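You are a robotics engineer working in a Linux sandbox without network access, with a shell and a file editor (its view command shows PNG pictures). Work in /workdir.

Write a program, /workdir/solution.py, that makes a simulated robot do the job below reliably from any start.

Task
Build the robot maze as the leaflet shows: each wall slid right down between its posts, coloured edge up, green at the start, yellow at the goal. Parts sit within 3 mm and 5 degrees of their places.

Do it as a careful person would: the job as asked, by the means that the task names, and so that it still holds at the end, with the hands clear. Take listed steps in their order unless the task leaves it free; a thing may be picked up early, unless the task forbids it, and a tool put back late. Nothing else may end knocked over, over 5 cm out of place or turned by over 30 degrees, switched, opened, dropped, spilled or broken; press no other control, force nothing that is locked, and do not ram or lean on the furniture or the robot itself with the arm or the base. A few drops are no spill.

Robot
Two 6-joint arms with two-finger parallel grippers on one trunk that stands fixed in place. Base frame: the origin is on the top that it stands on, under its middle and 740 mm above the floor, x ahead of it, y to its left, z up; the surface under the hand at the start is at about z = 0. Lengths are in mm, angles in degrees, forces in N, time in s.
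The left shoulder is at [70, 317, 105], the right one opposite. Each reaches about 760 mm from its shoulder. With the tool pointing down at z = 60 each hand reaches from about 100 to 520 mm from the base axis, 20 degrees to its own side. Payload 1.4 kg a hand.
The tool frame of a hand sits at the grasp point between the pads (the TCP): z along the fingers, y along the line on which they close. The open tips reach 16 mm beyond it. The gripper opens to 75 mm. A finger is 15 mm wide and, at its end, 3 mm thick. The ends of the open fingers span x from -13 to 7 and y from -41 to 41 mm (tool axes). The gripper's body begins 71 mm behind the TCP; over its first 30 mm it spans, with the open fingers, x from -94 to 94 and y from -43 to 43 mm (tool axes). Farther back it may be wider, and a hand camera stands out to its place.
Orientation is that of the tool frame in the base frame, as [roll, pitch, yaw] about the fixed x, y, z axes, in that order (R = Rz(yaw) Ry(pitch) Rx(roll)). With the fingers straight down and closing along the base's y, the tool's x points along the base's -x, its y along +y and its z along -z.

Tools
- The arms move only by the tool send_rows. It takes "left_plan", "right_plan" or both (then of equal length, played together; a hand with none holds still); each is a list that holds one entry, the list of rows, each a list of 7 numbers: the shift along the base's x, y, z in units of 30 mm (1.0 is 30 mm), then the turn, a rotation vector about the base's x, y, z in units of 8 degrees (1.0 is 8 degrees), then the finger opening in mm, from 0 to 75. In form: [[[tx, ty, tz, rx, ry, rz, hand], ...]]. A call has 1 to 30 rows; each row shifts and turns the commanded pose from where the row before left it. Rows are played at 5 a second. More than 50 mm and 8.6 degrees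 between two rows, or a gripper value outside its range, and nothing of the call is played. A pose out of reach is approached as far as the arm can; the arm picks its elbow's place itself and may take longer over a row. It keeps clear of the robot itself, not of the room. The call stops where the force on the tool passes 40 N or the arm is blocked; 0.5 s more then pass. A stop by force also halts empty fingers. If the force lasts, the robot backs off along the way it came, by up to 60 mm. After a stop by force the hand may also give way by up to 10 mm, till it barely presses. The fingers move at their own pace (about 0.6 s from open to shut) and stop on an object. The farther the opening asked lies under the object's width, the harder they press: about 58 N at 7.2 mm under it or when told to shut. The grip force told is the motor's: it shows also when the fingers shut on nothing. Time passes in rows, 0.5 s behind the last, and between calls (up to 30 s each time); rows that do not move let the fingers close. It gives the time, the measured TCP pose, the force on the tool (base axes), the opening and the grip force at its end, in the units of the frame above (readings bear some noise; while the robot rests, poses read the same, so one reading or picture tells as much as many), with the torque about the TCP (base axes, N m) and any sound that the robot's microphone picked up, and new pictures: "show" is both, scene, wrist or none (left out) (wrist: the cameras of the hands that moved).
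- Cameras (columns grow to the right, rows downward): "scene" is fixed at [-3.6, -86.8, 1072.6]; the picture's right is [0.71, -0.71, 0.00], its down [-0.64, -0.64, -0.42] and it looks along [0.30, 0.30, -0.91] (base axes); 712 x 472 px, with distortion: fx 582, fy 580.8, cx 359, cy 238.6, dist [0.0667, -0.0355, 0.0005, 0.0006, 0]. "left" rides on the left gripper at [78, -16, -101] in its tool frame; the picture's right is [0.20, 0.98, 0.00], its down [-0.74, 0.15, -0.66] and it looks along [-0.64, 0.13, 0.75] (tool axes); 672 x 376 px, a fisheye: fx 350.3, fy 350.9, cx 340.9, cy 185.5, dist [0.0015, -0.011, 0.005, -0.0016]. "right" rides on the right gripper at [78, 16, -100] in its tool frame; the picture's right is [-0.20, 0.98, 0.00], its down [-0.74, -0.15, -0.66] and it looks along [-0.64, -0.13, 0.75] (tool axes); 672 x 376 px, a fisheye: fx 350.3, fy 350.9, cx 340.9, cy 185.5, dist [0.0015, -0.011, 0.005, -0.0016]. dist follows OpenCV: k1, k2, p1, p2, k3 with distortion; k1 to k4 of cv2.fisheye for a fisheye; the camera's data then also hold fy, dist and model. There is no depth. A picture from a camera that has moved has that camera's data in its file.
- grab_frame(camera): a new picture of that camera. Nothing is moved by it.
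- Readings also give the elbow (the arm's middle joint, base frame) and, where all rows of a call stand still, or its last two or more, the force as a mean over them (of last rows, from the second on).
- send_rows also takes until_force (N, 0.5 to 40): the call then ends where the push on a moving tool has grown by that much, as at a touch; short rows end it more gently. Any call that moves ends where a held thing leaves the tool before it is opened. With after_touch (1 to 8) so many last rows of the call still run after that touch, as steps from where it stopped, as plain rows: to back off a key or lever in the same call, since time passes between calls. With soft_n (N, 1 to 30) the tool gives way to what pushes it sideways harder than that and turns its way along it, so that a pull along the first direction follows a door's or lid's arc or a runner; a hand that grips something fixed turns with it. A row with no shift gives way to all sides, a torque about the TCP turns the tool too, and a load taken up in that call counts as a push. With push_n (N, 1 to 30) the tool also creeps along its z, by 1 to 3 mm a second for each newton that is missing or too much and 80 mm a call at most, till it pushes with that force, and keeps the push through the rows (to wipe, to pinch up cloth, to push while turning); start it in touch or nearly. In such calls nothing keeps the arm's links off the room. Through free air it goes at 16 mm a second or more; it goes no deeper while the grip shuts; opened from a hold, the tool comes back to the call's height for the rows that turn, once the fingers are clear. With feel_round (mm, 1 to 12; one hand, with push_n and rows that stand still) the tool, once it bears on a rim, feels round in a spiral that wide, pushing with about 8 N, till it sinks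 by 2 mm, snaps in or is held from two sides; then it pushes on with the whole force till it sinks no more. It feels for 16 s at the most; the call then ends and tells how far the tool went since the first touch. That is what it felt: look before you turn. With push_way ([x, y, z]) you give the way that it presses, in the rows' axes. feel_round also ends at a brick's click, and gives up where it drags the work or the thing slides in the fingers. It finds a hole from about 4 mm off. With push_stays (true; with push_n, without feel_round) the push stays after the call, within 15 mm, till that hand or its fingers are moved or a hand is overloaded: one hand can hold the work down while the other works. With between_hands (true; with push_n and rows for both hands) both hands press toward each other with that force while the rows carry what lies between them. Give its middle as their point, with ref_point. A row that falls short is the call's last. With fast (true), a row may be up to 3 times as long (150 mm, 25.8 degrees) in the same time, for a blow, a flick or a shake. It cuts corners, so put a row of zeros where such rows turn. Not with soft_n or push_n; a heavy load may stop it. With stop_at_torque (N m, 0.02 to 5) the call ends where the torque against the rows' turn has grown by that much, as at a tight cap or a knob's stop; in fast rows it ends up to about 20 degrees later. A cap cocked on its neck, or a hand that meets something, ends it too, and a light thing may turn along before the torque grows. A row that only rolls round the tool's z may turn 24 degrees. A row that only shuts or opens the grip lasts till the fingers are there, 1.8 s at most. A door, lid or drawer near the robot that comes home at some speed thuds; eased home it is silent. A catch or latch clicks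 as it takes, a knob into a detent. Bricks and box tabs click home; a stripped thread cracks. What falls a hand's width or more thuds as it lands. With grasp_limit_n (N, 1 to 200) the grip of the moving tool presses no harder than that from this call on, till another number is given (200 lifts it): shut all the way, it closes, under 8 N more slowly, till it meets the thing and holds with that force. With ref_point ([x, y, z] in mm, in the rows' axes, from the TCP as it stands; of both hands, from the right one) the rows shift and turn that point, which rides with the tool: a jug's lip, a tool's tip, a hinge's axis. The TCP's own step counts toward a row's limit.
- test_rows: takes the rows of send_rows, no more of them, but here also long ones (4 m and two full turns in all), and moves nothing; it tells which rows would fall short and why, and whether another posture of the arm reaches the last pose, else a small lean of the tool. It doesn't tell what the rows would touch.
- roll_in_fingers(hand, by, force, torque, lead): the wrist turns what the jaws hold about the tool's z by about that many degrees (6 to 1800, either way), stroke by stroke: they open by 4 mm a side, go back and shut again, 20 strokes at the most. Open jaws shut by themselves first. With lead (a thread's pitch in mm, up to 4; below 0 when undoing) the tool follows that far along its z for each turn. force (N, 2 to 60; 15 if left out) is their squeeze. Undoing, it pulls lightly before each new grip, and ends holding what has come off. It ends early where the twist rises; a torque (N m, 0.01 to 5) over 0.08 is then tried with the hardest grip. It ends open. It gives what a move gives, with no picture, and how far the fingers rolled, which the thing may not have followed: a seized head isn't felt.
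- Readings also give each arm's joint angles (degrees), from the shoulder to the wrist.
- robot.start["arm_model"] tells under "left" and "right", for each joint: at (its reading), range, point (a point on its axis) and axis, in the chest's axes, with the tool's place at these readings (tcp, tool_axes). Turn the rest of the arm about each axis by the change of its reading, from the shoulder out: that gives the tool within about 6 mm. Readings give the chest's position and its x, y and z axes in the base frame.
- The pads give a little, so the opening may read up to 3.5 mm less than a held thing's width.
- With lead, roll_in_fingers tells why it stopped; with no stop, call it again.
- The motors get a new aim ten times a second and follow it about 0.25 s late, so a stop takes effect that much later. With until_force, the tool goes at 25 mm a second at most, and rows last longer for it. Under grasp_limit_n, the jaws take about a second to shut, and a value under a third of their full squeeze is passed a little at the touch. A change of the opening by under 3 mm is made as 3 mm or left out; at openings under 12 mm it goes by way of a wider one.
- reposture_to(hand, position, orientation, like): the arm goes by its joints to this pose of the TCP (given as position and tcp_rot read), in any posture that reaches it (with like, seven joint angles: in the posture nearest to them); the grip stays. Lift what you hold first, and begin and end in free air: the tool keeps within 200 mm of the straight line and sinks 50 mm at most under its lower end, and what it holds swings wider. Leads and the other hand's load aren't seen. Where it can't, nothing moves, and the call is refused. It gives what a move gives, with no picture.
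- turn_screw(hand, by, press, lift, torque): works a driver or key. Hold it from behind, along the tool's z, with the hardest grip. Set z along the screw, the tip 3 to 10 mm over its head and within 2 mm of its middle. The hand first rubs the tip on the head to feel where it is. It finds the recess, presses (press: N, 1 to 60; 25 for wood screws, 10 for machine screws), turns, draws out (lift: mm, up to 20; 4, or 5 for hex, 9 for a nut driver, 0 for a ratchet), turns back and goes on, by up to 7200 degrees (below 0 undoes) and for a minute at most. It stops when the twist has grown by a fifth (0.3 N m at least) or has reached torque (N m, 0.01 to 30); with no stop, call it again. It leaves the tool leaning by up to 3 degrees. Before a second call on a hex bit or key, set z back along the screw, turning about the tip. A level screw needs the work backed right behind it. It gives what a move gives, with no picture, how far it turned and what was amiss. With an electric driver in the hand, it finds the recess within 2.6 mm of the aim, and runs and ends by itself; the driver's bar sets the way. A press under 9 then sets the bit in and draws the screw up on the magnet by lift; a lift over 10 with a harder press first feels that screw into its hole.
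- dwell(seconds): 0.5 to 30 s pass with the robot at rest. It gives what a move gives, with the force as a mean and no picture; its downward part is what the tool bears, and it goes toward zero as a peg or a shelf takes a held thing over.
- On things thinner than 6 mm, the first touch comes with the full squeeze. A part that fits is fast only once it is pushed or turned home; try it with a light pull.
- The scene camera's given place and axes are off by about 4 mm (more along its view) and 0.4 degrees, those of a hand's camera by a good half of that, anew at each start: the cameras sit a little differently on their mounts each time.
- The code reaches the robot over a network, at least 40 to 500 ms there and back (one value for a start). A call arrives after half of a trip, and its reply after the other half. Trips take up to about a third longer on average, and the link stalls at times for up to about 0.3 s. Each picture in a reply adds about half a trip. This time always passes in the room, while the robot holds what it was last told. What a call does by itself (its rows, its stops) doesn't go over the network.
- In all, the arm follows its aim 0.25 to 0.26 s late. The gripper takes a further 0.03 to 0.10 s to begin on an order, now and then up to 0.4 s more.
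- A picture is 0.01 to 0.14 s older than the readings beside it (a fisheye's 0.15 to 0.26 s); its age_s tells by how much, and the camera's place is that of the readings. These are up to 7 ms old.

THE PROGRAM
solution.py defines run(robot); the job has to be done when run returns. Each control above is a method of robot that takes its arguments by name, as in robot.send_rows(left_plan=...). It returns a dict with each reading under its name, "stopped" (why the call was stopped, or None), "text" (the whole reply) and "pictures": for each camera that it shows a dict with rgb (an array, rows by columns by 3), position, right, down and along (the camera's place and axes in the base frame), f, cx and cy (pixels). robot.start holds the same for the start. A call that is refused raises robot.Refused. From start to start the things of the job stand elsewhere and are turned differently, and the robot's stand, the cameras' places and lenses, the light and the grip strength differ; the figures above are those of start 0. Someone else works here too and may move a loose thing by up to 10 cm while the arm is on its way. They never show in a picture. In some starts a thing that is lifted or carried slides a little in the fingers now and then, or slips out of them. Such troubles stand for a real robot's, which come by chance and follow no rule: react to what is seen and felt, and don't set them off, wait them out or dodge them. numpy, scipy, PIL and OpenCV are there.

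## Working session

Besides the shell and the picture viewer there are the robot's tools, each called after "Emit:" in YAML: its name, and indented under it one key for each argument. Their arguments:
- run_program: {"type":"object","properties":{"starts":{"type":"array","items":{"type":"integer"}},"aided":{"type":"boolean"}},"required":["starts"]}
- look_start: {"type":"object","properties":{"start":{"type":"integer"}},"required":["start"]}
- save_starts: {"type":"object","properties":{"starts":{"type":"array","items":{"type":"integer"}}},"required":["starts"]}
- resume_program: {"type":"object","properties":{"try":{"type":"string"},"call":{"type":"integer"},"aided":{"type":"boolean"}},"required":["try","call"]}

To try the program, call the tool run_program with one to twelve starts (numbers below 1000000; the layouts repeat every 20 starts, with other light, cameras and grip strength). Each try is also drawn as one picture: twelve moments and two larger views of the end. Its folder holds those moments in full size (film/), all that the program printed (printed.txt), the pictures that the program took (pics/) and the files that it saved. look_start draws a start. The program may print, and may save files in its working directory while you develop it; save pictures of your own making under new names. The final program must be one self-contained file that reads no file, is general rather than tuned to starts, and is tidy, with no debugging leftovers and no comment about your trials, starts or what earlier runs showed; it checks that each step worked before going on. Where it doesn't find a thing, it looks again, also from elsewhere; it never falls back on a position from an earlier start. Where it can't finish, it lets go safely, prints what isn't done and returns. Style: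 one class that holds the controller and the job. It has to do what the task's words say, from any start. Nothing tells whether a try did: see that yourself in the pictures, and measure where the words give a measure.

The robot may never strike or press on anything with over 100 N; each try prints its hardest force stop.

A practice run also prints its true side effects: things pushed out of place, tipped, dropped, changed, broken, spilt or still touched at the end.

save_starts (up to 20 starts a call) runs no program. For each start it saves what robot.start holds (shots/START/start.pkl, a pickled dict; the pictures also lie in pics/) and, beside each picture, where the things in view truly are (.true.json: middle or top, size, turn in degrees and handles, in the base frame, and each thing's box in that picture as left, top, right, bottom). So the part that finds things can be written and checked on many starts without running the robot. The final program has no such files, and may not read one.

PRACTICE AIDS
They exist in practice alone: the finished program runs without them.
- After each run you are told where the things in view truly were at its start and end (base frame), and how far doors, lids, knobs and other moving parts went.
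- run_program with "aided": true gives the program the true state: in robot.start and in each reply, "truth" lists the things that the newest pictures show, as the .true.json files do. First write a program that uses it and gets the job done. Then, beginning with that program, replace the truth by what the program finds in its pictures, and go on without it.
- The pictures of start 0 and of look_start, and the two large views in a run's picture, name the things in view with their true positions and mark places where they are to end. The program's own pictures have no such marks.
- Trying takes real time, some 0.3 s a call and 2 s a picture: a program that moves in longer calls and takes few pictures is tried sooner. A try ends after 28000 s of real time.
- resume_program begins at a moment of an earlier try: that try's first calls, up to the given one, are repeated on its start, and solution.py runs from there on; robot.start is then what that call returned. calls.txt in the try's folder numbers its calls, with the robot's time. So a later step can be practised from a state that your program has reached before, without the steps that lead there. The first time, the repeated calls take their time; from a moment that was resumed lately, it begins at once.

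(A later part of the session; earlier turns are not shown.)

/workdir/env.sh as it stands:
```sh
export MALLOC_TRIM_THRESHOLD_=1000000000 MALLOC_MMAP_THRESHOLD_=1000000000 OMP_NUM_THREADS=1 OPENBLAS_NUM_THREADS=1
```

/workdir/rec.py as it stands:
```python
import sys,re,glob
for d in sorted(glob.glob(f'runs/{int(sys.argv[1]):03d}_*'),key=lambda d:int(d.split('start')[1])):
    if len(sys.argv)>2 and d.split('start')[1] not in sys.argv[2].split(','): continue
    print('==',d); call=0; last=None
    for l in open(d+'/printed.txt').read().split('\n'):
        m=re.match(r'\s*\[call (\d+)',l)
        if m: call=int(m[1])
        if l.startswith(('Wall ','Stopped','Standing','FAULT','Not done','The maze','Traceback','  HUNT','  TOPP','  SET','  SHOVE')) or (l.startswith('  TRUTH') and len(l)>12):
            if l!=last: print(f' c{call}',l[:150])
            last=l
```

```bash
cd /workdir && sed -n 800,1300p main.py
```

```text
        return poses

    def misfit(self, poses):
        """How far walls at these poses would be sunk into the table, or hang over all that could bear them."""
        poses = inv(self.board) @ poses
        walls = (placed(inv(self.board) @ w.pose, wall_body(w.colour)) for w in [*self.loose, *self.built.values()])
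        things = joined([self.board_shape, self.racks_shape, *walls]).corners
        low, high = things.min(1), things.max(1)
        middle = poses[:, None, :2, 3]
        near = ((middle > low[:, :2] - 42) & (middle < high[:, :2] + 42)).all(-1)
        support = np.where(near, high[:, 2], -BOARD_TOP).max(1)
        lowest = poses[:, 2, 3] - np.abs(poses[:, 2, :3]) @ [38.3, 4, 16]
        borne_at = np.where(poses[:, 2, 2] > .95, lowest, poses[:, 2, 3] - 4)
        return np.maximum(0, -BOARD_TOP - lowest) + np.maximum(0, borne_at - support - 2)

    def search(self, colour, views, near=None):
        """The pose of an unknown wall on or beside the mat that best explains the views, or None. The best guesses
        that differ from one another are scattered anew, more narrowly each time."""
        evidence = [self.evidence(view, colour) for view in views]
        poses = self.guesses(views[0], evidence[0])
        half = np.array([38.3, 4, 16])
        for stage, spread in enumerate(np.geomspace(7, .7, 26)):
            faces = self.random.choice(3, 400 if stage else 150, p=(1 / half) / (1 / half).sum())
            normals = np.eye(3)[faces] * self.random.choice([-1, 1], (len(faces), 1))
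            points = half * np.where(normals, normals, self.random.uniform(-1, 1, normals.shape))
            score = np.mean([self.agreement(v, e, poses, points, normals) for v, e in zip(views, evidence)], axis=0)
            score -= .02 * self.misfit(poses)
            score -= (np.abs((inv(self.board) @ poses)[:, :2, 3] - [-40, 0]) > [215, 380]).any(1)
            if near is not None:
                score -= norm(poses[:, :3, 3] - near[:3, 3], axis=1) > 45
            best, rest = [], np.argsort(-score)
            while len(best) < max(1, 24 - 2 * stage) and len(rest):
                alike = np.abs((poses[rest, :3] - poses[rest[0], :3]) * [30, 10, 20, 1]).max((1, 2)) < 2.5 * spread
                best.append(poses[rest[alike][:1 + stage]].mean(0))
                best[-1][:3, :3] = Rotation.from_matrix(best[-1][:3, :3]).as_matrix()
                rest = rest[~alike]
            noise = self.random.normal(0, spread, (600, 6)) * self.random.uniform(.2, 1, (600, 1)) * [1, 1, 1, 4, 2, 2]
            poses = np.array([best[i % len(best)] @ frame(*step) for i, step in enumerate(noise)])
        return best[0] if score.max() > .03 else None

    # ------------------------------------------------------------------ finding things

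    def hover(self, x, y, z, turn):
        """Brings the hand to a place over the board, for a look."""
        self.settle(self.as_read(self.board @ frame(x, y, z, rz=turn) @ DOWN), None if self.held else 34)

    def park(self):
        """Takes the arm out of the scene camera's way."""
        self.hover(-140, 260, 115, 30)

    def seek_board(self):
        """Finds the board from above, or else with the hand's camera from one place after another."""
        for x, y in ((130, 540), (240, 420), (260, 280), (260, 120), (330, 280)):
            self.board = self.find_board(self.view("scene"))
            if self.board is not None:
                return
            self.settle(frame(x, y, 150) @ DOWN)
            view = self.view("left")
            for pair in self.tile_pairs(view):
                self.board = self.board_between(*pair)
                if self.locate(view):
                    return
            self.board = None
        raise RuntimeError("the board was not found")

    def calibrate(self):
        """Measures the hand against the board from three places."""
        self.sightings = []
        for place in ((-50, 0, 130, 0), (-20, 60, 100, 0), (-20, -60, 100, -45)):
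            self.hover(*place)
            self.locate(self.view("left"))
        if not self.sightings:
            raise RuntimeError("the hand's camera did not make out the board")

    def hunt(self, colour, view):
        """A wall that a view shows and that is not known of, however it lies, measured from two sides; or None."""
        pose, views = self.search(colour, [view]), []
        if pose is None:
            return None
        for turn in (-35, 35):
            hand = frame(*pose[:2, 3], 120, rz=heading(pose[:3, 3] - self.pivots[1]) + turn) @ frame(x=-45) @ DOWN
            self.settle(self.as_read(self.within(hand, 160, 370)), None if self.held else 60)
            views.append(self.view("left"))
            self.locate(views[-1])
        pose = self.search(colour, views, pose)
        if pose is None:
            return None
        level = levelled(wall_at(colour, pose))
        mirrored = level @ frame(z=26, rx=180)
        walls = [wall_at(colour, p) for p in (level, mirrored, pose)]
        shares = np.array([np.mean([self.refit(view, wall) for view in views]) for wall in walls])
        shares -= .02 * np.maximum(0, self.misfit(np.array([w.pose for w in walls])) - 3) + [0, .02, .04]
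        return walls[shares.argmax()] if shares.max() > .72 else None

    def lacks(self, colour):
        """Whether the kit has more walls of a colour than are known of."""
        known = [*self.built.values(), *self.loose, *filter(None, [self.held])]
        return sum(w.colour == colour for w in known) < sum(row[1] == colour for row in LEAFLET)

    def survey(self, view):
        """Notes the loose walls in a view. Missing ones are hunted first, as a fallen wall may pass for a standing one."""
        for colour in NAME:
            while self.lacks(colour) and (wall := self.hunt(colour, view)):
                self.loose.append(wall)
        self.update_loose(view)

    def take_stock(self):
        """Looks from above for the board and the loose walls, in case they have moved; returns that view."""
        self.park()
        view = self.view("scene")
        board = self.find_board(view)
        if board is not None and norm(offset(board, self.board)) > 5:
            for wall in self.built.values():
                wall.pose = board @ inv(self.board) @ wall.pose
            self.board, self.loose = board, []
            self.calibrate()
            self.update_loose(view)
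        self.loose = [w for w in self.loose if not lying(w) and self.top_shows(view, w)]
        self.survey(view)
        return view

    def room_beside(self, wall):
        """How far from a wall's middle plane the nearest thing stands, where the fingers go down."""
        points = [carry(self.board, post_places() + [x, y, 0]) for x in (-6, 6) for y in (-6, 6)]
        rim = np.array([(x, y, 0) for x in np.linspace(-42, 42, 15) for y in (-4, 4)])
        points += [carry(w.pose, rim) for w in [*self.loose, *self.built.values()] if w is not wall]
        points = carry(inv(wall.pose), np.concatenate(points))
        return np.abs(points[np.abs(points[:, 0]) < 24, 1]).min(initial=100)

    def edge_grip(self, wall):
        """The hand's pose in the frame of a lying wall that takes it by its long edges, as near its middle and as
        squarely as the arm's reach, the room for the fingers and the leaning leaflet allow; or None."""
        walls = [placed(w.pose, wall_body(w.colour)) for w in [*self.loose, *self.built.values()] if w is not wall]
        others = joined([placed(self.board, self.board_shape), placed(self.board, self.racks_shape), *walls])
        fingers, housing = finger_points(self.EDGE_OPENING), block((-94, 94), (-43, 43), (-101, -71))
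        tipped = np.degrees(np.arctan2(wall.pose[2, 1], wall.pose[2, 2]))
        square = 90 * np.sign(tipped)
        best, least = None, np.inf
        skews = 0, np.clip(tipped - square, -12, 12)
        for skew, along, turn in product(skews, sorted(range(-45, 46, 3), key=abs), (0, 180)):
            grip = frame(x=along, rx=-square - skew) @ frame(z=10, rz=turn) @ DOWN
            hand = wall.pose @ grip
            room = clearance(others, carry(hand @ frame(z=-2), fingers))
            x, _, z = carry(inv(self.board) @ hand, housing).T
            cost = abs(along) + abs(skew) + 12 * max(0, 3 - room)
            if cost > least or room < -.3 or hand[2, 2] > -.85 or max(x - z / 2) > MAT_X[1] + 8:
                continue
            cost += self.strain(hand) / 10
            if cost < least and self.shortfall(self.as_read(hand @ frame(z=-38))) < 3:
                best, least = grip, cost
        return best

    def choose(self, place):
        """A loose wall for a place: one that is in the way, astray or else near, with room for the fingers and
        seldom tried before. None if a look round shows none."""
        def tries(wall):
            return sum(apart(wall, w) < 20 for w in self.tried)

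        def usable(wall):
            return wall.colour == place.colour and tries(wall) < 5 and not (lying(wall) and self.edge_grip(wall) is None)

        def cost(wall):
            astray = lying(wall) or abs((inv(self.board) @ wall.pose)[1, 3]) < 160
            cramped = 0 if lying(wall) else max(0, 22 - self.room_beside(wall))
            return apart(wall, place) - 700 * astray - 2000 * blocks(place, wall) + 50 * cramped + 500 * tries(wall)

        lookouts = [(-40, 220, 45), (-40, -220, -45), (-50, 0, 0), (30, 190, 30), (30, -190, -30)]
        while not (options := list(filter(usable, self.loose))):
            if not lookouts:
                return None
            x, y, turn = lookouts.pop(0)
            self.hover(x, y, 125, turn)
            for view in (self.view("left"), self.view("scene")):
                self.survey(view)
        self.tried.append(min(options, key=cost))
        return self.tried[-1]

    def on_wall(self):
        """The hand's pose in the frame of a wall that it is to take."""
        return frame(z=self.GRIP_RISE) @ DOWN @ frame(y=-self.pad_side)

    def facing(self, pose, hand_on_wall):
        """The wall's pose or its half turn, whichever suits the arm better."""
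        return min((pose, pose @ frame(rz=180)), key=lambda option: self.strain(option @ hand_on_wall))

    def look_at(self, wall, height):
        """The view from over a wall, with the open fingers in line with it."""
        self.settle(self.as_read(self.facing(wall.pose, self.on_wall()) @ frame(x=-10, z=height) @ self.on_wall()), 34)
        return self.view("left")

    def approach(self, wall):
        """Goes over a loose wall and returns it as it is seen from there."""
        view = self.look_at(wall, 55)
        self.loose = [w for w in self.loose if w is not wall]
        for seen in self.update_loose(view):
            if seen.colour == wall.colour and apart(seen, wall) < 20:
                return seen
        if not self.refit(view, wall):
            raise RuntimeError("the wall is no longer where it was")
        return wall

    def inspect(self, place, view):
        """The wall that a hand view shows at a place, or None."""
        if not self.locate(view):
            raise RuntimeError("the board could not be made out")
        before, self.loose = self.loose, [w for w in self.loose if apart(w, place) > 15]
        wall = self.between_posts(view, place)
        self.loose = self.loose if wall else before
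        return wall

    # ------------------------------------------------------------------ the job

    def holding(self, width=7.5):
        return self.grip == 0 and abs(self.reply["left_opening"] - width) < 2

    def grasp(self, wall, on_wall, opening, width, height):
        """Steers the open fingers over a wall at this height, lowers them round it and shuts them."""
        self.loose = [w for w in self.loose if w is not wall]
        error = offset(wall.pose @ on_wall @ frame(z=-height), self.hand())
        for _ in range(5):
            self.settle(nudged(self.aim, error), opening)
            if not self.refit(self.view("left"), wall):
                raise RuntimeError("the wall is no longer where it was")
            error = offset(wall.pose @ on_wall @ frame(z=-height), self.hand())
            along, across, _ = np.abs(error[:3] @ (wall.pose @ on_wall)[:3, :3])
            if along < 2.5 and across < (opening - width) / 9 and norm(error[3:]) < 1.5:
                break
        down = self.as_read(wall.pose @ on_wall)
        self.slide(down @ frame(z=-6), 6)
        for _ in range(3):
            short = self.read_tool()[2, 3] - down[2, 3]
            if not 2 < short < 13:
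                break
            self.rise(-short)
        if self.read_tool()[2, 3] - down[2, 3] > 5:
            raise RuntimeError("the fingers did not get down beside the wall")
        self.play([self.aim] * 4, 0)
        if not self.holding(width):
            raise RuntimeError("the fingers did not close on the wall")
        self.tried = [w for w in self.tried if apart(w, wall) > 20]

    def pick(self, wall):
        """Takes the standing wall under the hand by the middle of its faces and lifts it."""
        on_wall = self.on_wall()
        wall.pose = self.facing(wall.pose, on_wall)
        self.grasp(wall, on_wall, np.clip(2 * (self.room_beside(wall) - 11), 16, 26), 7.5, 26)
        x, _, z = (inv(self.hand()) @ wall.pose)[:3, 3]
        self.held, self.both_ends_seen = wall_at(wall.colour, frame(x, self.pad_side, z) @ DOWN), False
        self.taken_from = self.read_tool() @ self.held.pose
        self.rise(45, show="wrist")
        if not self.holding():
            raise RuntimeError("the wall has left the fingers")
        self.check_held(self.view("left"))

    def topple(self, side):
        """Points the fingers upward, clear of the leaflet, with the coloured edge (on this side of the tool) on top,
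        and eases the grip: the wall tips over onto the lower finger, coloured edge toward the palm."""
        outward = frame(*self.pivots[1][:2], rz=-55)
        start = outward @ frame(300, 0, 130, rz=-90 * side) @ DOWN
        arc = self.reachable(self.line(start, outward @ frame(480, 0, 325, ry=-118) @ frame(rz=-90 * side) @ DOWN))
        self.play(self.route(start) + arc + arc[-1:] * 2)
        for _ in range(3):
            self.play([self.aim] * 4, WALL_HEIGHT + 5)
            self.play([self.aim] * 4, 0)
            if self.reply["left_opening"] < 9:
                break
        self.play(arc[::-1] + [start])

    def stand_up(self, wall):
        """Stands a lying wall on a free spot of the board and returns it. If it cannot be taken squarely by its
        middle where it lies, it is first laid flat there."""
        spots = [wall_at(wall.colour, self.board @ frame(x, y, WALL_HEIGHT / 2, rz=90)) for x, y in FREE_SPOTS]
        spot = max(spots, key=lambda s: min([apart(s, w) for w in self.loose if w is not wall] + [100]))
        for _ in range(3):
            grip = self.edge_grip(wall)
            if grip is None:
                break
            self.settle(self.as_read(wall.pose @ grip @ frame(z=-55)), self.EDGE_OPENING)
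            self.locate(self.view("left"))
            self.grasp(wall, grip, self.EDGE_OPENING, WALL_HEIGHT - 1, 38)
            self.slide(self.aim @ frame(z=-50), 9)
            if abs(grip[0, 3]) < 1 and abs(wall.pose[2, 1]) > .995 and self.holding(WALL_HEIGHT - 1):
                with suppress(*self.mishaps):
                    self.topple(np.sign(inv(grip)[1, 2]))
            if self.reply["left_opening"] < 1.2:
                raise RuntimeError("the wall has left the fingers")
            upright = self.reply["left_opening"] < 9
            on_spot = DOWN @ frame(x=-inv(grip)[0, 3])
            hand = self.facing(spot.pose, on_spot) @ on_spot
            self.set_down(self.as_read(hand))
            laid = levelled(wall_at(wall.colour, hand @ frame(z=2) @ inv(grip)))
            wall = spot if upright else wall_at(wall.colour, laid)
            self.loose.append(wall)
            if upright:
                return wall
        raise RuntimeError("the fallen wall could not be stood up")

    def gauge(self, slot):
        """The hand's true pose, the held wall's lean, and how far its lower corners are off those of its slot."""
        view = self.view("left")
        if not self.holding():
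            raise RuntimeError("the wall has left the fingers")
        held = self.check_held(view) if self.locate(view) else None
        if held is None:
            raise RuntimeError("the board or the held wall could not be made out")
        hand = view.pose @ inv(self.mount)
        pose = inv(slot) @ hand @ held
        corners = np.array([(-42, 0, -16), (42, 0, -16)])
        return hand, norm(offset(pose, np.eye(4))[3:]), carry(pose, corners) - corners

    def line_up(self, slot):
        """Brings the held wall squarely over its grooves, just clear of the posts; returns the hand's true pose."""
        target = self.as_read(lifted(slot, POST_HEIGHT + 18) @ inv(self.held.pose))
        for attempt in range(10):
            self.settle(target)
            hand, lean, miss = self.gauge(slot)
            if attempt and np.abs(miss[:, :2]).max() < min(.6 + .15 * attempt, 1.5) and lean < 1.2:
                return hand
            target = nudged(self.aim, offset(lifted(slot, POST_HEIGHT + 5) @ inv(self.held.pose), hand))
        raise RuntimeError("the wall could not be lined up")

    def insert(self, place):
        """Slides the held wall down between its posts, and lets go once it is seen to stand on the board."""
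        slot = self.facing(place.pose, inv(self.held.pose))
        hand = self.line_up(slot)
        down = nudged(self.aim, offset(self.as_read(slot @ inv(self.held.pose)), self.as_read(hand)))
        way = self.line(self.aim, down, 3.5)
        self.play(way[:-6] + [way[-7]], show="wrist")
        _, lean, miss = self.gauge(slot)
        if miss[:, 2].mean() > POST_HEIGHT - 6 or np.abs(miss[:, :2]).max() > 2 or lean > 3:
            raise RuntimeError("the wall did not enter its grooves")
        self.play(way[-6:])
        for _ in range(3):
            self.play([lifted(self.aim, -6)] * 2, show="wrist")
            hand, lean, miss = self.gauge(slot)
            height = miss[:, 2].mean()
            if height < 1.8:
                return self.release(down)
            if lean > 2.5:
                square = offset(lifted(slot, height) @ inv(self.held.pose), hand)
                down = nudged(down, square)
                self.play(self.line(self.aim, nudged(self.aim, square)) * 2)
        raise RuntimeError("the wall did not go right down")

    def release(self, eased):
        """Eases the push to this pose, opens the fingers, at first by a little, and lifts them clear."""
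        width = self.reply["left_opening"]
        self.play(self.reachable([eased] * 2))
        if width < 5:
            self.play([self.aim] * 4, 12)
        self.play([self.aim] * 2, max(22, width + 10))
        self.held = None
        self.rise(45, show="wrist")

    def set_down(self, down):
        """Lowers the hand to this reading, at which the wall meets the ground, and lets go."""
        target = lifted(down, 24)
        for _ in range(2):
            self.settle(target)
            target = nudged(self.aim, offset(lifted(down, 18), self.aim))
        self.slide(lifted(down, -4), 4)
        self.release(down)

    def put_back(self):
        self.set_down(self.taken_from @ inv(self.held.pose))

    def withdraw(self):
        """Lifts the hand clear after a mishap; it keeps a wall that it still holds."""
        if self.held and self.holding():
            self.both_ends_seen = False
        else:
            self.held = None
            self.play([self.aim] * 2, np.clip(self.reply["left_opening"] + 6, 20, 75))
        self.rise(np.clip(self.TRAVEL - self.aim[2, 3], 0, 70))

    def planned(self, index):
        _, colour, x, y, turn = LEAFLET[index]
        return wall_at(colour, self.board @ frame(x, y, WALL_HEIGHT / 2, rz=turn))

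    def fill(self, index, look_first):
        """One go at a place of the leaflet; it counts as built once its wall is seen to sit there."""
        place = self.planned(index)
        wall = self.inspect(place, self.look_at(place, 75)) if look_first and not self.held else None
        if not sits_at(place, wall):
            if not (self.held or wall):
                wall = self.choose(place)
                if wall is None:
                    print(f"Wall {index + 1}: no {NAME[place.colour]} wall was found that can be taken.")
                    return
                if lying(wall):
                    wall = self.stand_up(wall)
                if any(blocks(place, w) for w in self.loose if w is not wall):
                    print(f"Wall {index + 1}: another wall is in the way.")
                    return
                wall = self.approach(wall)
            if not self.held:
                self.pick(wall)
            self.insert(place)
            if not sits_at(place, self.inspect(place, self.view("left"))):
                raise RuntimeError("the wall does not show right down in its place")
        self.built[index] = place

    def build(self, index, look_first=False):
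        """Fills a place of the leaflet, with a fresh look at things after each mishap."""
        for attempt in range(6):
            try:
                if attempt:
                    self.withdraw()
                    if attempt > 2 or not self.held:
                        self.take_stock()
                return self.fill(index, look_first or attempt > 0)
            except self.mishaps as mishap:
                print(f"Wall {index + 1}: {mishap}.")
        self.withdraw()
        if self.held:
            self.put_back()

    def stand_clear(self):
        """Ends with the hand empty and away from the maze."""
        for _ in range(3):
            try:
                self.withdraw()
                if self.held:
                    self.put_back()
                if self.board is not None:
                    self.park()
                return
            except self.mishaps as mishap:
                print(f"Standing clear: {mishap}.")

    def run(self):
        try:
            self.seek_board()
            self.update_loose(self.view("scene"))
            self.calibrate()
            for index in range(len(LEAFLET)):
                self.build(index)
            view = self.take_stock()
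            for index in range(len(LEAFLET)):
                if index not in self.built or not self.top_shows(view, self.built[index]):
                    self.built.pop(index, None)
                    self.build(index, look_first=True)
        except self.mishaps as mishap:
            print(f"Stopped: {mishap}.")
        self.stand_clear()
        missing = [f"the {NAME[colour]} wall at ({x}, {y}) of step {step}"
                   for index, (step, colour, x, y, _) in enumerate(LEAFLET) if index not in self.built]
        print("Not done: " + "; ".join(missing) + "." if missing else "The maze is built.")


def run(robot):
    MazeBuilder(robot).run()
```

```bash
cd /workdir && cat faults1.py && cat faults2.py && cat mk.sh && cat devtail.py | head -80 && cp main.py main_v7a.py && cat main.py devtail.py faults1.py > solution.py
```

```text
# ---- faults put in on purpose, to exercise the recovery code
_S = dict(index=-1, done=set(), boards=0, fails=0)
def _once(key):
    if key in _S['done']: return False
    _S['done'].add(key); print('FAULT', key); return True
_fb = MazeBuilder.find_board
def _find_board(s, view):
    _S['boards'] += 1
    return _fb(s, view)
MazeBuilder.find_board = _find_board
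def _shift(s, colour_index, pose):
    old = list(s.loose)
    s.pick(s.approach(s.choose(s.planned(colour_index))))
    pose = s.facing(pose, inv(s.held.pose))
    s.taken_from = s.as_read(pose @ inv(s.held.pose)) @ s.held.pose
    s.put_back(); s.withdraw(); s.loose = old
_b2 = MazeBuilder.build
def _build2(s, index, **k):
    _S['index'] = index
    rng = np.random.default_rng(int(abs(s.robot.start['left_position'][0]) * 10))
    if index == 1 and _once('wall moved to the table'):
        _shift(s, 1, s.board @ frame(rng.uniform(-90, 80), -335, 4, rz=rng.uniform(-90, 90)))
    if index == 4 and _once('green moved to the mat or board'):
        _shift(s, 4, s.board @ frame(-45, -90, 16, rz=rng.choice([45, -45])))
    if index == 2 and _once('wall moved toward the robot'):
        _shift(s, 2, s.board @ frame(-175, rng.choice([-225, 225]), 4, rz=rng.uniform(-90, 90)))
    if index == 7 and _once('board belief shifted'):
        move = s.board @ frame(25, -30, rz=8) @ inv(s.board)
        s.board = move @ s.board
        for w in s.built.values(): w.pose = move @ w.pose
    return _b2(s, index, **k)
MazeBuilder.build = _build2
def _drop(s):
    s.play([s.aim] * 2, 14); s.play([s.aim] * 4, 0, 'wrist')
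_rise = MazeBuilder.rise
def _rise2(s, by, **o):
    if _S['index'] == 6 and s.held and by == 45 and _once('drop at lift'):
        _rise(s, 28); _drop(s); return _rise(s, 17, **o)
    return _rise(s, by, **o)
MazeBuilder.rise = _rise2
_lu = MazeBuilder.line_up
def _line_up(s, slot):
    if _S['index'] == 5 and _S['fails'] < 0:
        _S['fails'] += 1; print('FAULT line up'); s.settle(s.as_read(lifted(slot, 60) @ inv(s.held.pose))); raise RuntimeError('made-up')
    hand = _lu(s, slot)
    if _S['index'] == 3 and _once('drop over slot'): _drop(s)
    if False:
        s.settle(nudged(s.aim, np.r_[slot[:3, 0] * 3, 0, 0, 0])); _drop(s)
    return hand
MazeBuilder.line_up = _line_up

# ---- fault injection: the fingers open by a little at a random row of the carry
_insert = MazeBuilder.insert
def _faulty_insert(s, place):
    if not hasattr(s, '_rng'):
        s._rng = np.random.default_rng(int(s.robot.start['pictures']['scene']['rgb'].sum() % 99731))
        s._drops = list(s._rng.choice(10, _NDROPS, replace=False))
    index = next(i for i in range(10) if apart(s.planned(i), place) < 5)
    if index in s._drops:
        s._drops.remove(index)
        inner = s.robot.send_rows
        def once(left_plan, **kw):
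            rows = left_plan[0]; r = s._rng.integers(0, max(1, len(rows) - 3))
            for row in rows[r:]: row[6] = 13.0
            del s.robot.send_rows
            print('FAULT drop from row', r, 'of', len(rows))
            return inner(left_plan=[rows], **kw)
        s.robot.send_rows = once
    return _insert(s, place)
MazeBuilder.insert = _faulty_insert
_survey = MazeBuilder.survey
def _sv(s, view):
    print('  TRUTH', [(t['name'][0], t['centre'], t['yaw'], t['tilt']) for t in s.reply.get('truth', []) if 'wall' in t['name'] and (t['tilt'] > 3 or t['centre'][2] not in (23, 28))])
    return _survey(s, view)
MazeBuilder.survey = _sv
_NDROPS = 2
cat /workdir/main.py /workdir/devtail.py > /workdir/solution.py


# ---- development wrapper
import pickle as _pk, time as _tm
np.set_printoptions(suppress=True, linewidth=200)
_big = np.ones(30_000_000, np.uint8); del _big
class _Proxy:
    def __init__(self, robot):
        self._r = robot; self.start = robot.start; self.Refused = robot.Refused
        self._f = open('log.pkl', 'wb'); self._n = 0
        self._save('start', {}, robot.start)
    def _save(self, name, kw, r):
        r = dict(r)
        r['pictures'] = {c: {**p, 'rgb': cv2.imencode('.png', p['rgb'])[1].tobytes()} for c, p in (r.get('pictures') or {}).items()}
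        _pk.dump((name, kw, r), self._f); self._f.flush()
    def __getattr__(self, name):
        def call(**kw):
            r = getattr(self._r, name)(**kw)
            if name != 'test_rows':
                self._n += 1
            self._save(name, kw, r)
            if r.get('pictures') or r.get('stopped'):
                print(f'   [call {self._n} {name} t={r.get("time")}]')
            return r
        return call

_last = []
def _wrap(name, after):
    fn = getattr(MazeBuilder, name)
    def g(self, *a, **k):
        if name != 'align': n = len(_last)
        out = fn(self, *a, **k)
        after(self, out, *a, **k)
        return out
    setattr(MazeBuilder, name, g)
_I = np.eye(4)
def _o(p, q=_I, n=2): return np.round(offset(p, q), n)
def _al(s, fit, *a, **k): _last.append(fit); del _last[:-30]
def _fit(pose): return min(_last, key=lambda f: np.abs(f.pose - pose).sum())
_wrap('align', _al)
def _held(s, out, view):
    if out is None: return print('  held None', [round(f.share, 2) for f in _last[-11:]])
    f = _fit(inv(s.mount) @ out); print('  held', _o(out, DOWN), round(f.share, 2), f.count, getattr(f, 'whole', None))
_wrap('check_held', _held)
def _gauge(s, out, slot):
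    m = out[2]; print('  gauge', np.round(np.r_[m.mean(0), out[1], np.degrees((m[0, 2] - m[1, 2]) / 84), np.degrees((m[1, 1] - m[0, 1]) / 84)], 2), s.reply['left_force'])
_wrap('gauge', _gauge)
def _w(w): return None if w is None else f'{NAME[w.colour]} {np.round(w.pose[:3, 3], 1)} yaw {heading(w.pose[:3, 0]):.0f} tilt {np.degrees(np.arccos(np.clip(w.pose[2, 2], -1, 1))):.0f} pitch {np.degrees(np.arcsin(w.pose[2, 0])):.0f}'
_wrap('refit', lambda s, out, view, wall: print('  refit', _w(wall), round(_last[-1].share, 2), _last[-1].count))
_wrap('search', lambda s, out, colour, views, near=None: print('  search', NAME[colour], [v.camera for v in views], out is not None and _w(wall_at(colour, out))))
_wrap('hunt', lambda s, out, colour, view: print('  HUNT', NAME[colour], view.camera, _w(out)))
_wrap('edge_grip', lambda s, out, wall: print('  edge_grip', _w(wall), None if out is None else round(out[0, 3])))
_wrap('grasp', lambda s, out, wall, on, *a: print('  grasped', s.reply['left_opening'], _o(s.hand(), wall.pose @ on, 1), s.reply['left_force']))
_wrap('topple', lambda s, out, side: print('  TOPPLED', s.reply['left_opening']))
_wrap('set_down', lambda s, out, down: print('  SET DOWN', _o(down, n=0)))
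_wrap('locate', lambda s, out, view: None if out and len(s.sightings) > 3 else print('  located', out, round(_last[-1].share, 2), _last[-1].count, _o(view.pose @ inv(s.mount), view.read)))
def _bp(s, out, view, place):
    print('  in place', view.camera, 'None ' + str(round(_last[-1].share, 2)) if out is None else f'{_o(out.pose, place.pose)} {_fit(inv(view.pose) @ out.pose).share:.2f}')
_wrap('between_posts', _bp)
_wrap('find_board', lambda s, out, view: print('  board', None if out is None else _o(out, n=1), [round(f.share, 2) for f in _last[-2:]]))
def _ul(s, out, view):
    if view.camera == 'scene': print('  walls', [(NAME[w.colour][0], *[round(float(v)) for v in _o(w.pose)[[0, 1, 5]]]) for w in out])
_wrap('update_loose', _ul)
_wrap('approach', lambda s, out, wall: print('  pick', NAME[out.colour], _o(out.pose, n=1), 'moved', round(apart(out, wall), 1), 'room', round(s.room_beside(out))))
_wrap('pick', lambda s, out, wall: print('  grip', s.reply['left_opening'], s.reply['left_gripper_force']))
_build = MazeBuilder.build
def _b(s, index, **k):
    print('wall', index, 't', s.reply.get('time'), k); return _build(s, index, **k)
MazeBuilder.build = _b
_run = run
def run(robot):
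    t = _tm.time(); c = _tm.process_time()
    _run(_Proxy(robot))
    print(' '*2600)
    print('real', round(_tm.time() - t), 'cpu', round(_tm.process_time() - c))
```

Emit:
run_program:
  starts: [1,4,7,13,14,16]
  aided: true

```text
start 1: the program ran to its end; ended at 771 s after 254 calls; force stops 0; side effects: none; picture: runs/023_start1/film.png
truly, at the start (base frame, mm): red-topped wall middle [238.0, 506.0, 23.0], turned -90.0 degrees; red-topped wall middle [284.0, 54.0, 23.0], turned -90.0 degrees; red-topped wall middle [330.0, 506.0, 23.0], turned -90.0 degrees; red-topped wall middle [376.0, 54.0, 23.0], turned -90.0 degrees; yellow-topped wall middle [284.0, 506.0, 23.0], turned -90.0 degrees; green-topped wall middle [330.0, 54.0, 23.0], turned -90.0 degrees; red-topped wall middle [376.0, 506.0, 23.0], turned -90.0 degrees; red-topped wall middle [422.0, 506.0, 23.0], turned -90.0 degrees; red-topped wall middle [238.0, 54.0, 23.0], turned -90.0 degrees; red-topped wall middle [422.0, 54.0, 23.0], turned -90.0 degrees; red scrap tray middle [315.0, -185.0, 13.0], turned -90.0 degrees; new servo middle [275.0, -470.0, 24.0], turned -82.0 degrees; leaflet middle [587.0, -450.0, 133.0], turned -90.0 degrees; burnt servo middle [405.0, -565.0, 24.0], turned -102.0 degrees; scanner head middle [284.0, -565.0, 19.0], turned -75.0 degrees
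truly, at the end (base frame, mm): red-topped wall middle [375.0, 415.0, 28.0], turned 180.0 degrees; red-topped wall middle [285.0, 325.0, 28.0], turned 0.0 degrees; red-topped wall middle [420.0, 370.0, 28.0], turned -90.0 degrees; red-topped wall middle [375.0, 235.0, 28.0], turned 0.0 degrees; yellow-topped wall middle [420.0, 190.0, 28.0], turned 91.0 degrees; green-topped wall middle [285.0, 415.0, 28.0], turned 0.0 degrees; red-topped wall middle [240.0, 190.0, 28.0], turned 90.0 degrees; red-topped wall middle [420.0, 280.0, 28.0], turned 91.0 degrees; red-topped wall middle [285.0, 145.0, 28.0], turned 0.0 degrees; red-topped wall middle [240.0, 280.0, 28.0], turned -90.0 degrees; red scrap tray middle [315.0, -185.0, 13.0], turned -90.0 degrees; new servo middle [275.0, -470.0, 24.0], turned -82.0 degrees; leaflet middle [587.0, -450.0, 133.0], turned -90.0 degrees; burnt servo middle [405.0, -565.0, 24.0], turned -102.0 degrees; scanner head middle [284.0, -565.0, 19.0], turned -75.0 degrees
                                                                                                                                                                                                                                                                                                                                                                                                                                                                                                                                                                                                                                                                                                                                                                                                                                                                                                                                                                                                                                                                                                                                                                                                                                                                                                                                                                                                                                     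                                                                                                                                                                                                                                                                                                                                                                                                                                                                                                                                                                                                                                                                                                                                                                                                                                                                                                                                                                                                                                                                                                                                              
real 504 cpu 91

start 4: the program ran to its end; ended at 704 s after 261 calls; force stops 0; side effects: none; picture: runs/023_start4/film.png
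truly, at the start (base frame, mm): red-topped wall middle [238.0, 506.0, 23.0], turned -90.0 degrees; red-topped wall middle [284.0, 54.0, 23.0], turned -90.0 degrees; red-topped wall middle [330.0, 506.0, 23.0], turned -90.0 degrees; red-topped wall middle [376.0, 54.0, 23.0], turned -90.0 degrees; yellow-topped wall middle [284.0, 506.0, 23.0], turned -90.0 degrees; green-topped wall middle [330.0, 54.0, 23.0], turned -90.0 degrees; red-topped wall middle [376.0, 506.0, 23.0], turned -90.0 degrees; red-topped wall middle [422.0, 506.0, 23.0], turned -90.0 degrees; red-topped wall middle [238.0, 54.0, 23.0], turned -90.0 degrees; red-topped wall middle [422.0, 54.0, 23.0], turned -90.0 degrees; red scrap tray middle [315.0, -185.0, 13.0], turned -90.0 degrees; new servo middle [275.0, -470.0, 24.0], turned -82.0 degrees; leaflet middle [587.0, -450.0, 133.0], turned -90.0 degrees; burnt servo middle [405.0, -565.0, 24.0], turned -102.0 degrees; scanner head middle [284.0, -565.0, 19.0], turned -75.0 degrees
truly, at the end (base frame, mm): red-topped wall middle [376.0, 415.0, 28.0], turned 180.0 degrees; red-topped wall middle [285.0, 325.0, 28.0], turned 0.0 degrees; red-topped wall middle [420.0, 370.0, 28.0], turned -89.0 degrees; red-topped wall middle [375.0, 235.0, 28.0], turned 0.0 degrees; yellow-topped wall middle [420.0, 190.0, 28.0], turned 90.0 degrees; green-topped wall middle [285.0, 415.0, 28.0], turned 0.0 degrees; red-topped wall middle [240.0, 280.0, 28.0], turned 90.0 degrees; red-topped wall middle [420.0, 280.0, 28.0], turned 90.0 degrees; red-topped wall middle [285.0, 145.0, 28.0], turned 0.0 degrees; red-topped wall middle [240.0, 190.0, 28.0], turned -90.0 degrees; red scrap tray middle [315.0, -185.0, 13.0], turned -90.0 degrees; new servo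 middle [275.0, -470.0, 24.0], turned -82.0 degrees; leaflet middle [587.0, -450.0, 133.0], turned -90.0 degrees; burnt servo middle [405.0, -565.0, 24.0], turned -102.0 degrees; scanner head middle [284.0, -565.0, 19.0], turned -75.0 degrees
                                                                                                                                                                                                                                                                                                                                                                                                                                                                                                                                                                                                                                                                                                                                                                                                                                                                                                                                                                                                                                                                                                                                                                                                                                                                                                                                                                                                                                                                                                                                                                                                                                                                                                                                                                                                                                                                                                                                                                                                                                                                                                                                                                                                                                             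                                                                                                                                                                                                                                                                                                                                      
real 477 cpu 91

start 7: the program ran to its end; ended at 842 s after 277 calls; force stops 0; side effects: none; picture: runs/023_start7/film.png
truly, at the start (base frame, mm): red-topped wall middle [238.0, 506.0, 23.0], turned -90.0 degrees; red-topped wall middle [284.0, 54.0, 23.0], turned -90.0 degrees; red-topped wall middle [330.0, 506.0, 23.0], turned -90.0 degrees; red-topped wall middle [376.0, 54.0, 23.0], turned -90.0 degrees; yellow-topped wall middle [284.0, 506.0, 23.0], turned -90.0 degrees; green-topped wall middle [330.0, 54.0, 23.0], turned -90.0 degrees; red-topped wall middle [376.0, 506.0, 23.0], turned -90.0 degrees; red-topped wall middle [422.0, 506.0, 23.0], turned -90.0 degrees; red-topped wall middle [238.0, 54.0, 23.0], turned -90.0 degrees; red-topped wall middle [422.0, 54.0, 23.0], turned -90.0 degrees; red scrap tray middle [315.0, -185.0, 13.0], turned -90.0 degrees; new servo middle [275.0, -470.0, 24.0], turned -82.0 degrees; leaflet middle [587.0, -450.0, 133.0], turned -90.0 degrees; burnt servo middle [405.0, -565.0, 24.0], turned -102.0 degrees; scanner head middle [284.0, -565.0, 19.0], turned -75.0 degrees
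truly, at the end (base frame, mm): red-topped wall middle [375.0, 415.0, 28.0], turned 180.0 degrees; red-topped wall middle [285.0, 325.0, 28.0], turned 0.0 degrees; red-topped wall middle [420.0, 370.0, 28.0], turned -90.0 degrees; red-topped wall middle [375.0, 235.0, 28.0], turned 0.0 degrees; yellow-topped wall middle [420.0, 190.0, 28.0], turned 90.0 degrees; green-topped wall middle [285.0, 415.0, 28.0], turned 0.0 degrees; red-topped wall middle [240.0, 190.0, 28.0], turned 90.0 degrees; red-topped wall middle [240.0, 280.0, 28.0], turned 90.0 degrees; red-topped wall middle [285.0, 145.0, 28.0], turned 0.0 degrees; red-topped wall middle [420.0, 280.0, 28.0], turned -89.0 degrees; red scrap tray middle [315.0, -185.0, 13.0], turned -90.0 degrees; new servo middle [275.0, -470.0, 24.0], turned -82.0 degrees; leaflet middle [587.0, -450.0, 133.0], turned -90.0 degrees; burnt servo middle [405.0, -565.0, 24.0], turned -102.0 degrees; scanner head middle [284.0, -565.0, 19.0], turned -75.0 degrees
                                                                                                                                                                                                                                                                                                                                                                                                                                                                                                                                                                                                                                                                                                                                                                                                                                                                                                                                                                                                                                                                                                                                                                                                                                                                                                                                                                                                                                     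                                                                                                                                                                                                                                                                                                                                                                                                                                                                                                                                                                                                                                                                                                                                                                                                                                                                                                                                                                                                                                                                                                                                             
real 565 cpu 123

start 13: the program ran to its end; ended at 642 s after 239 calls; force stops 0; side effects: none; picture: runs/023_start13/film.png
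truly, at the start (base frame, mm): red-topped wall middle [206.0, 510.0, 23.0], turned 96.0 degrees; red-topped wall middle [234.0, 54.0, 23.0], turned -90.0 degrees; red-topped wall middle [280.0, 506.0, 23.0], turned -90.0 degrees; red-topped wall middle [326.0, 54.0, 23.0], turned -90.0 degrees; yellow-topped wall middle [234.0, 506.0, 23.0], turned -90.0 degrees; green-topped wall middle [280.0, 54.0, 23.0], turned -90.0 degrees; red-topped wall middle [326.0, 506.0, 23.0], turned -90.0 degrees; red-topped wall middle [372.0, 506.0, 23.0], turned -90.0 degrees; red-topped wall middle [188.0, 54.0, 23.0], turned -90.0 degrees; red-topped wall middle [372.0, 54.0, 23.0], turned -90.0 degrees; leaflet middle [537.0, -450.0, 133.0], turned -90.0 degrees; red scrap tray middle [265.0, -185.0, 13.0], turned -90.0 degrees; new servo middle [225.0, -470.0, 24.0], turned -82.0 degrees; burnt servo middle [355.0, -565.0, 24.0], turned -102.0 degrees; scanner head middle [234.0, -565.0, 19.0], turned -75.0 degrees
truly, at the end (base frame, mm): red-topped wall middle [325.0, 415.0, 28.0], turned 0.0 degrees; red-topped wall middle [235.0, 325.0, 28.0], turned 0.0 degrees; red-topped wall middle [370.0, 370.0, 28.0], turned -90.0 degrees; red-topped wall middle [325.0, 235.0, 28.0], turned 0.0 degrees; yellow-topped wall middle [370.0, 190.0, 28.0], turned 90.0 degrees; green-topped wall middle [235.0, 415.0, 28.0], turned 0.0 degrees; red-topped wall middle [190.0, 280.0, 28.0], turned 90.0 degrees; red-topped wall middle [190.0, 190.0, 28.0], turned 90.0 degrees; red-topped wall middle [235.0, 145.0, 28.0], turned 1.0 degrees; red-topped wall middle [370.0, 280.0, 28.0], turned -90.0 degrees; leaflet middle [537.0, -450.0, 133.0], turned -90.0 degrees; red scrap tray middle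 [265.0, -185.0, 13.0], turned -90.0 degrees; new servo middle [225.0, -470.0, 24.0], turned -82.0 degrees; burnt servo middle [355.0, -565.0, 24.0], turned -102.0 degrees; scanner head middle [234.0, -565.0, 19.0], turned -75.0 degrees
                                                                                                                                                                                                                                                                                                                                                                                                                                                                                                                                                                                                                                                                                                                                                                                                                                                                                                                                                                                                                                                                                                                                                                                                                                                                                                                                                                                                                                                                                                                                                                                                                                                                                                                                                                                                                                                                                                                                                                                                                                                                                                                                                                                                                                                   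                                                                                                                                                                                                                                                                                                                                
real 421 cpu 75

start 14: the program ran to its end; ended at 720 s after 264 calls; force stops 0; side effects: none; picture: runs/023_start14/film.png
truly, at the start (base frame, mm): red-topped wall middle [188.0, 506.0, 23.0], turned -90.0 degrees; red-topped wall middle [234.0, 54.0, 23.0], turned -90.0 degrees; red-topped wall middle [280.0, 506.0, 23.0], turned -90.0 degrees; red-topped wall middle [326.0, 54.0, 23.0], turned -90.0 degrees; yellow-topped wall middle [234.0, 506.0, 23.0], turned -90.0 degrees; green-topped wall middle [280.0, 54.0, 23.0], turned -90.0 degrees; red-topped wall middle [326.0, 506.0, 23.0], turned -90.0 degrees; red-topped wall middle [372.0, 506.0, 23.0], turned -90.0 degrees; red-topped wall middle [188.0, 54.0, 23.0], turned -90.0 degrees; red-topped wall middle [372.0, 54.0, 23.0], turned -90.0 degrees; leaflet middle [537.0, -450.0, 133.0], turned -90.0 degrees; red scrap tray middle [265.0, -185.0, 13.0], turned -90.0 degrees; new servo middle [225.0, -470.0, 24.0], turned -82.0 degrees; burnt servo middle [355.0, -565.0, 24.0], turned -102.0 degrees; scanner head middle [234.0, -565.0, 19.0], turned -75.0 degrees
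truly, at the end (base frame, mm): red-topped wall middle [325.0, 415.0, 28.0], turned -180.0 degrees; red-topped wall middle [235.0, 325.0, 28.0], turned 0.0 degrees; red-topped wall middle [370.0, 370.0, 28.0], turned -89.0 degrees; red-topped wall middle [325.0, 235.0, 28.0], turned 0.0 degrees; yellow-topped wall middle [370.0, 190.0, 28.0], turned 90.0 degrees; green-topped wall middle [235.0, 415.0, 28.0], turned 0.0 degrees; red-topped wall middle [190.0, 190.0, 28.0], turned 90.0 degrees; red-topped wall middle [370.0, 280.0, 28.0], turned 90.0 degrees; red-topped wall middle [190.0, 280.0, 28.0], turned -90.0 degrees; red-topped wall middle [235.0, 145.0, 28.0], turned 0.0 degrees; leaflet middle [537.0, -450.0, 133.0], turned -90.0 degrees; red scrap tray middle [265.0, -185.0, 13.0], turned -90.0 degrees; new servo middle [225.0, -470.0, 24.0], turned -82.0 degrees; burnt servo middle [355.0, -565.0, 24.0], turned -102.0 degrees; scanner head middle [234.0, -565.0, 19.0], turned -75.0 degrees
                                                                                                                                                                                                                                                                                                                                                                                                                                                                                                                                                                                                                                                                                                                                                                                                                                                                                                                                                                                                                                                                                                                                                                                                                                                                                                                                                                                                                                    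                                                                                                                                                                                                                                                                                                                                                                                                                                                                                                                                                                                                                                                                                                                                                                                                                                                                                                                                                                                                                                                                                                                                               
real 487 cpu 78

start 16: the program ran to its end; ended at 723 s after 250 calls; force stops 0; side effects: none; picture: runs/023_start16/film.png
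truly, at the start (base frame, mm): red-topped wall middle [238.0, 506.0, 23.0], turned -90.0 degrees; red-topped wall middle [284.0, 54.0, 23.0], turned -90.0 degrees; red-topped wall middle [330.0, 506.0, 23.0], turned -90.0 degrees; red-topped wall middle [376.0, 54.0, 23.0], turned -90.0 degrees; yellow-topped wall middle [284.0, 506.0, 23.0], turned -90.0 degrees; green-topped wall middle [330.0, 54.0, 23.0], turned -90.0 degrees; red-topped wall middle [376.0, 506.0, 23.0], turned -90.0 degrees; red-topped wall middle [422.0, 506.0, 23.0], turned -90.0 degrees; red-topped wall middle [238.0, 54.0, 23.0], turned -90.0 degrees; red-topped wall middle [406.0, 29.0, 23.0], turned 90.0 degrees; red scrap tray middle [315.0, -185.0, 13.0], turned -90.0 degrees; new servo middle [275.0, -470.0, 24.0], turned -82.0 degrees; leaflet middle [587.0, -450.0, 133.0], turned -90.0 degrees; burnt servo middle [405.0, -565.0, 24.0], turned -102.0 degrees; scanner head middle [284.0, -565.0, 19.0], turned -75.0 degrees
truly, at the end (base frame, mm): red-topped wall middle [420.0, 370.0, 28.0], turned -90.0 degrees; red-topped wall middle [285.0, 325.0, 28.0], turned 0.0 degrees; red-topped wall middle [240.0, 280.0, 28.0], turned 90.0 degrees; red-topped wall middle [375.0, 415.0, 28.0], turned 0.0 degrees; yellow-topped wall middle [420.0, 190.0, 28.0], turned 90.0 degrees; green-topped wall middle [285.0, 415.0, 28.0], turned 0.0 degrees; red-topped wall middle [420.0, 280.0, 28.0], turned 91.0 degrees; red-topped wall middle [240.0, 190.0, 28.0], turned 90.0 degrees; red-topped wall middle [285.0, 145.0, 28.0], turned 0.0 degrees; red-topped wall middle [375.0, 235.0, 28.0], turned -180.0 degrees; red scrap tray middle [315.0, -185.0, 13.0], turned -90.0 degrees; new servo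 middle [275.0, -470.0, 24.0], turned -82.0 degrees; leaflet middle [587.0, -450.0, 133.0], turned -90.0 degrees; burnt servo middle [405.0, -565.0, 24.0], turned -102.0 degrees; scanner head middle [284.0, -565.0, 19.0], turned -75.0 degrees
                                                                                                                                                                                                                                                                                                                                                                                                                                                                                                                                                                                                                                                                                                                                                                                                                                                                                                                                                                                                                                                                                                                                                                                                                                                                                                                                                                                                                                                                                                                                                                                                                                                                                                                                                                                                                                                                                                                                                                                                                                                                                                                                                                                                                                             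                                                                                                                                                                                                                                                                                                                                      
real 458 cpu 57
```

```bash
cd /workdir && source env.sh && python rec.py 023 2>&1 | cut -c1-170 | head -120; cat main.py devtail.py faults2.py > solution.py
```

```text
== runs/023_start1
 c20 FAULT wall moved to the table
 c32   SET DOWN [356. -59.  28. 154.  90.  -3.]
 c35 Wall 2: the wall is no longer where it was.
 c41   HUNT red scene red [361.4 -46.7  16.1] yaw -118 tilt 0 pitch -0
 c60 FAULT wall moved toward the robot
 c73   SET DOWN [157. 511.  28. -90. 154.  -1.]
 c76 Wall 3: the wall is no longer where it was.
 c80   HUNT red scene None
 c107 FAULT drop over slot
 c110 Wall 4: the wall has left the fingers.
 c116   HUNT red scene red [379.3 424.3  26.9] yaw 180 tilt 1 pitch 0
 c116   HUNT red scene None
 c117 FAULT green moved to the mat or board
 c129   SET DOWN [ 282.  187.   37.  -69. -166.    3.]
 c132 Wall 5: the wall is no longer where it was.
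 c136   HUNT red scene None
 c138   HUNT green scene green [290.  198.3  28.3] yaw -44 tilt 0 pitch -0
 c170 FAULT drop at lift
 c186 FAULT board belief shifted
 c193 Wall 8: the board or the held wall could not be made out.
 c203   HUNT red scene None
 c229   HUNT red left None
 c229   HUNT red scene None
 c231   HUNT red left None
 c233   HUNT red scene None
 c254 The maze is built.
== runs/023_start4
 c19 FAULT wall moved to the table
 c30   SET DOWN [405. -59.  32.  93. 153.  -3.]
 c33 Wall 2: the wall is no longer where it was.
 c39   HUNT red scene red [402.8 -51.   16.5] yaw 115 tilt 0 pitch -0
 c57 FAULT wall moved toward the robot
 c72   SET DOWN [148.  49.  30.  93. 154.  -4.]
 c76 Wall 3: the wall is no longer where it was.
 c82   HUNT red scene red [147.3  59.2  17.7] yaw 116 tilt 0 pitch -0
 c105 FAULT drop over slot
 c108 Wall 4: the wall has left the fingers.
 c114   HUNT red scene red [366.7 419.3  28.1] yaw -180 tilt 1 pitch 0
 c115 FAULT green moved to the mat or board
 c127   SET DOWN [ 286.  186.   43.   71. -164.    4.]
 c130 Wall 5: the wall is no longer where it was.
 c136   HUNT green scene green [277.3 193.1  27.7] yaw 46 tilt 0 pitch 0
 c167 FAULT drop at lift
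 c174 Wall 7: the wall has left the fingers.
 c180   HUNT red scene red [365.2  63.4  26.9] yaw 89 tilt 0 pitch -0
 c182   HUNT red scene red [147.   59.5  18.6] yaw -64 tilt 0 pitch 0
 c197 FAULT board belief shifted
 c204 Wall 8: the board or the held wall could not be made out.
 c261 The maze is built.
== runs/023_start7
 c18 FAULT wall moved to the table
 c32   SET DOWN [ 299.  -57.   34. -141. -111.   -4.]
 c36 Wall 2: the wall is no longer where it was.
 c42   HUNT red scene red [292.7 -57.   17.1] yaw -102 tilt 0 pitch 0
 c57 FAULT wall moved toward the robot
 c70   SET DOWN [ 155.  504.   30.  110. -140.   -3.]
 c73 Wall 3: the wall is no longer where it was.
 c79   HUNT red scene None
 c106 FAULT drop over slot
 c109 Wall 4: the wall has left the fingers.
 c115   HUNT red scene red [371.6 414.6  27.3] yaw 180 tilt 1 pitch 0
 c117   HUNT red scene None
 c118 FAULT green moved to the mat or board
 c130   SET DOWN [ 289.  192.   42.  -72. -164.   -3.]
 c133 Wall 5: the wall is no longer where it was.
 c137   HUNT red scene None
 c139   HUNT green scene green [283.2 188.6  28.2] yaw 135 tilt 0 pitch 0
 c175 FAULT drop at lift
 c182 Wall 7: the wall has left the fingers.
 c188   HUNT red scene red [374.7  54.1  22.2] yaw 90 tilt 0 pitch -0
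 c190   HUNT red scene None
 c206 FAULT board belief shifted
 c213 Wall 8: the board or the held wall could not be made out.
 c223   HUNT red scene None
 c251   HUNT red left None
 c253   HUNT red scene None
 c255   HUNT red left None
 c257   HUNT red scene None
 c277 The maze is built.
== runs/023_start13
 c18 FAULT wall moved to the table
 c31   SET DOWN [ 308.  -51.   34.  -24. -176.    0.]
 c34 Wall 2: the wall is no longer where it was.
 c40   HUNT red scene red [306.8 -51.5  16. ] yaw -15 tilt 0 pitch 0
 c55 FAULT wall moved toward the robot
 c68   SET DOWN [ 105.   58.   36.  -25. -176.    0.]
 c71 Wall 3: the wall is no longer where it was.
 c77   HUNT red scene red [102.6  59.7  20.3] yaw -15 tilt 0 pitch 0
 c100 FAULT drop over slot
 c103 Wall 4: the wall has left the fingers.
 c109   HUNT red scene red [324.2 418.1  27.5] yaw 179 tilt 0 pitch -0
 c110 FAULT green moved to the mat or board
 c122   SET DOWN [ 233.  188.   46.   66. -165.    1.]
 c125 Wall 5: the wall is no longer where it was.
 c131   HUNT red scene red [102.8  59.4  19.6] yaw -15 tilt 0 pitch 0
 c133   HUNT green scene green [233.5 191.4  28.4] yaw -135 tilt 0 pitch -0
 c166 FAULT drop at lift
 c181 FAULT board belief shifted
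 c188 Wall 8: the board or the held wall could not be made out.
 c239 The maze is built.
== runs/023_start14
 c19 FAULT wall moved to the table
 c32   SET DOWN [ 315.  -48.   30.   -0. -179.   -3.]
 c35 Wall 2: the wall is no longer where it was.
 c41   HUNT red scene red [304.7 -60.3  17.3] yaw 0 tilt 0 pitch 0
 c64 FAULT wall moved toward the robot
 c77   SET DOWN [ 113.   65.   30.    0. -178.   -3.]
 c80 Wall 3: the wall is no longer where it was.
 c87   HUNT red scene red [98.9 51.4 19.3] yaw -0 tilt 0 pitch 0
 c97 Wall 3: the wall did not enter its grooves.
 c114 FAULT drop over slot
 c117 Wall 4: the wall has left the fingers.
 c123   HUNT red scene red [318.8 410.   27. ] yaw -180 tilt 1 pitch 0
 c124 FAULT green moved to the mat or board
 c138   SET DOWN [ 237.  195.   41.   68. -164.   -2.]
 c141 Wall 5: the wall is no longer where it was.
 c147   HUNT green scene green [230.5 184.1  28.4] yaw 45 tilt 0 pitch -0
 c183 FAULT drop at lift
 c199 FAULT board belief shifted
```

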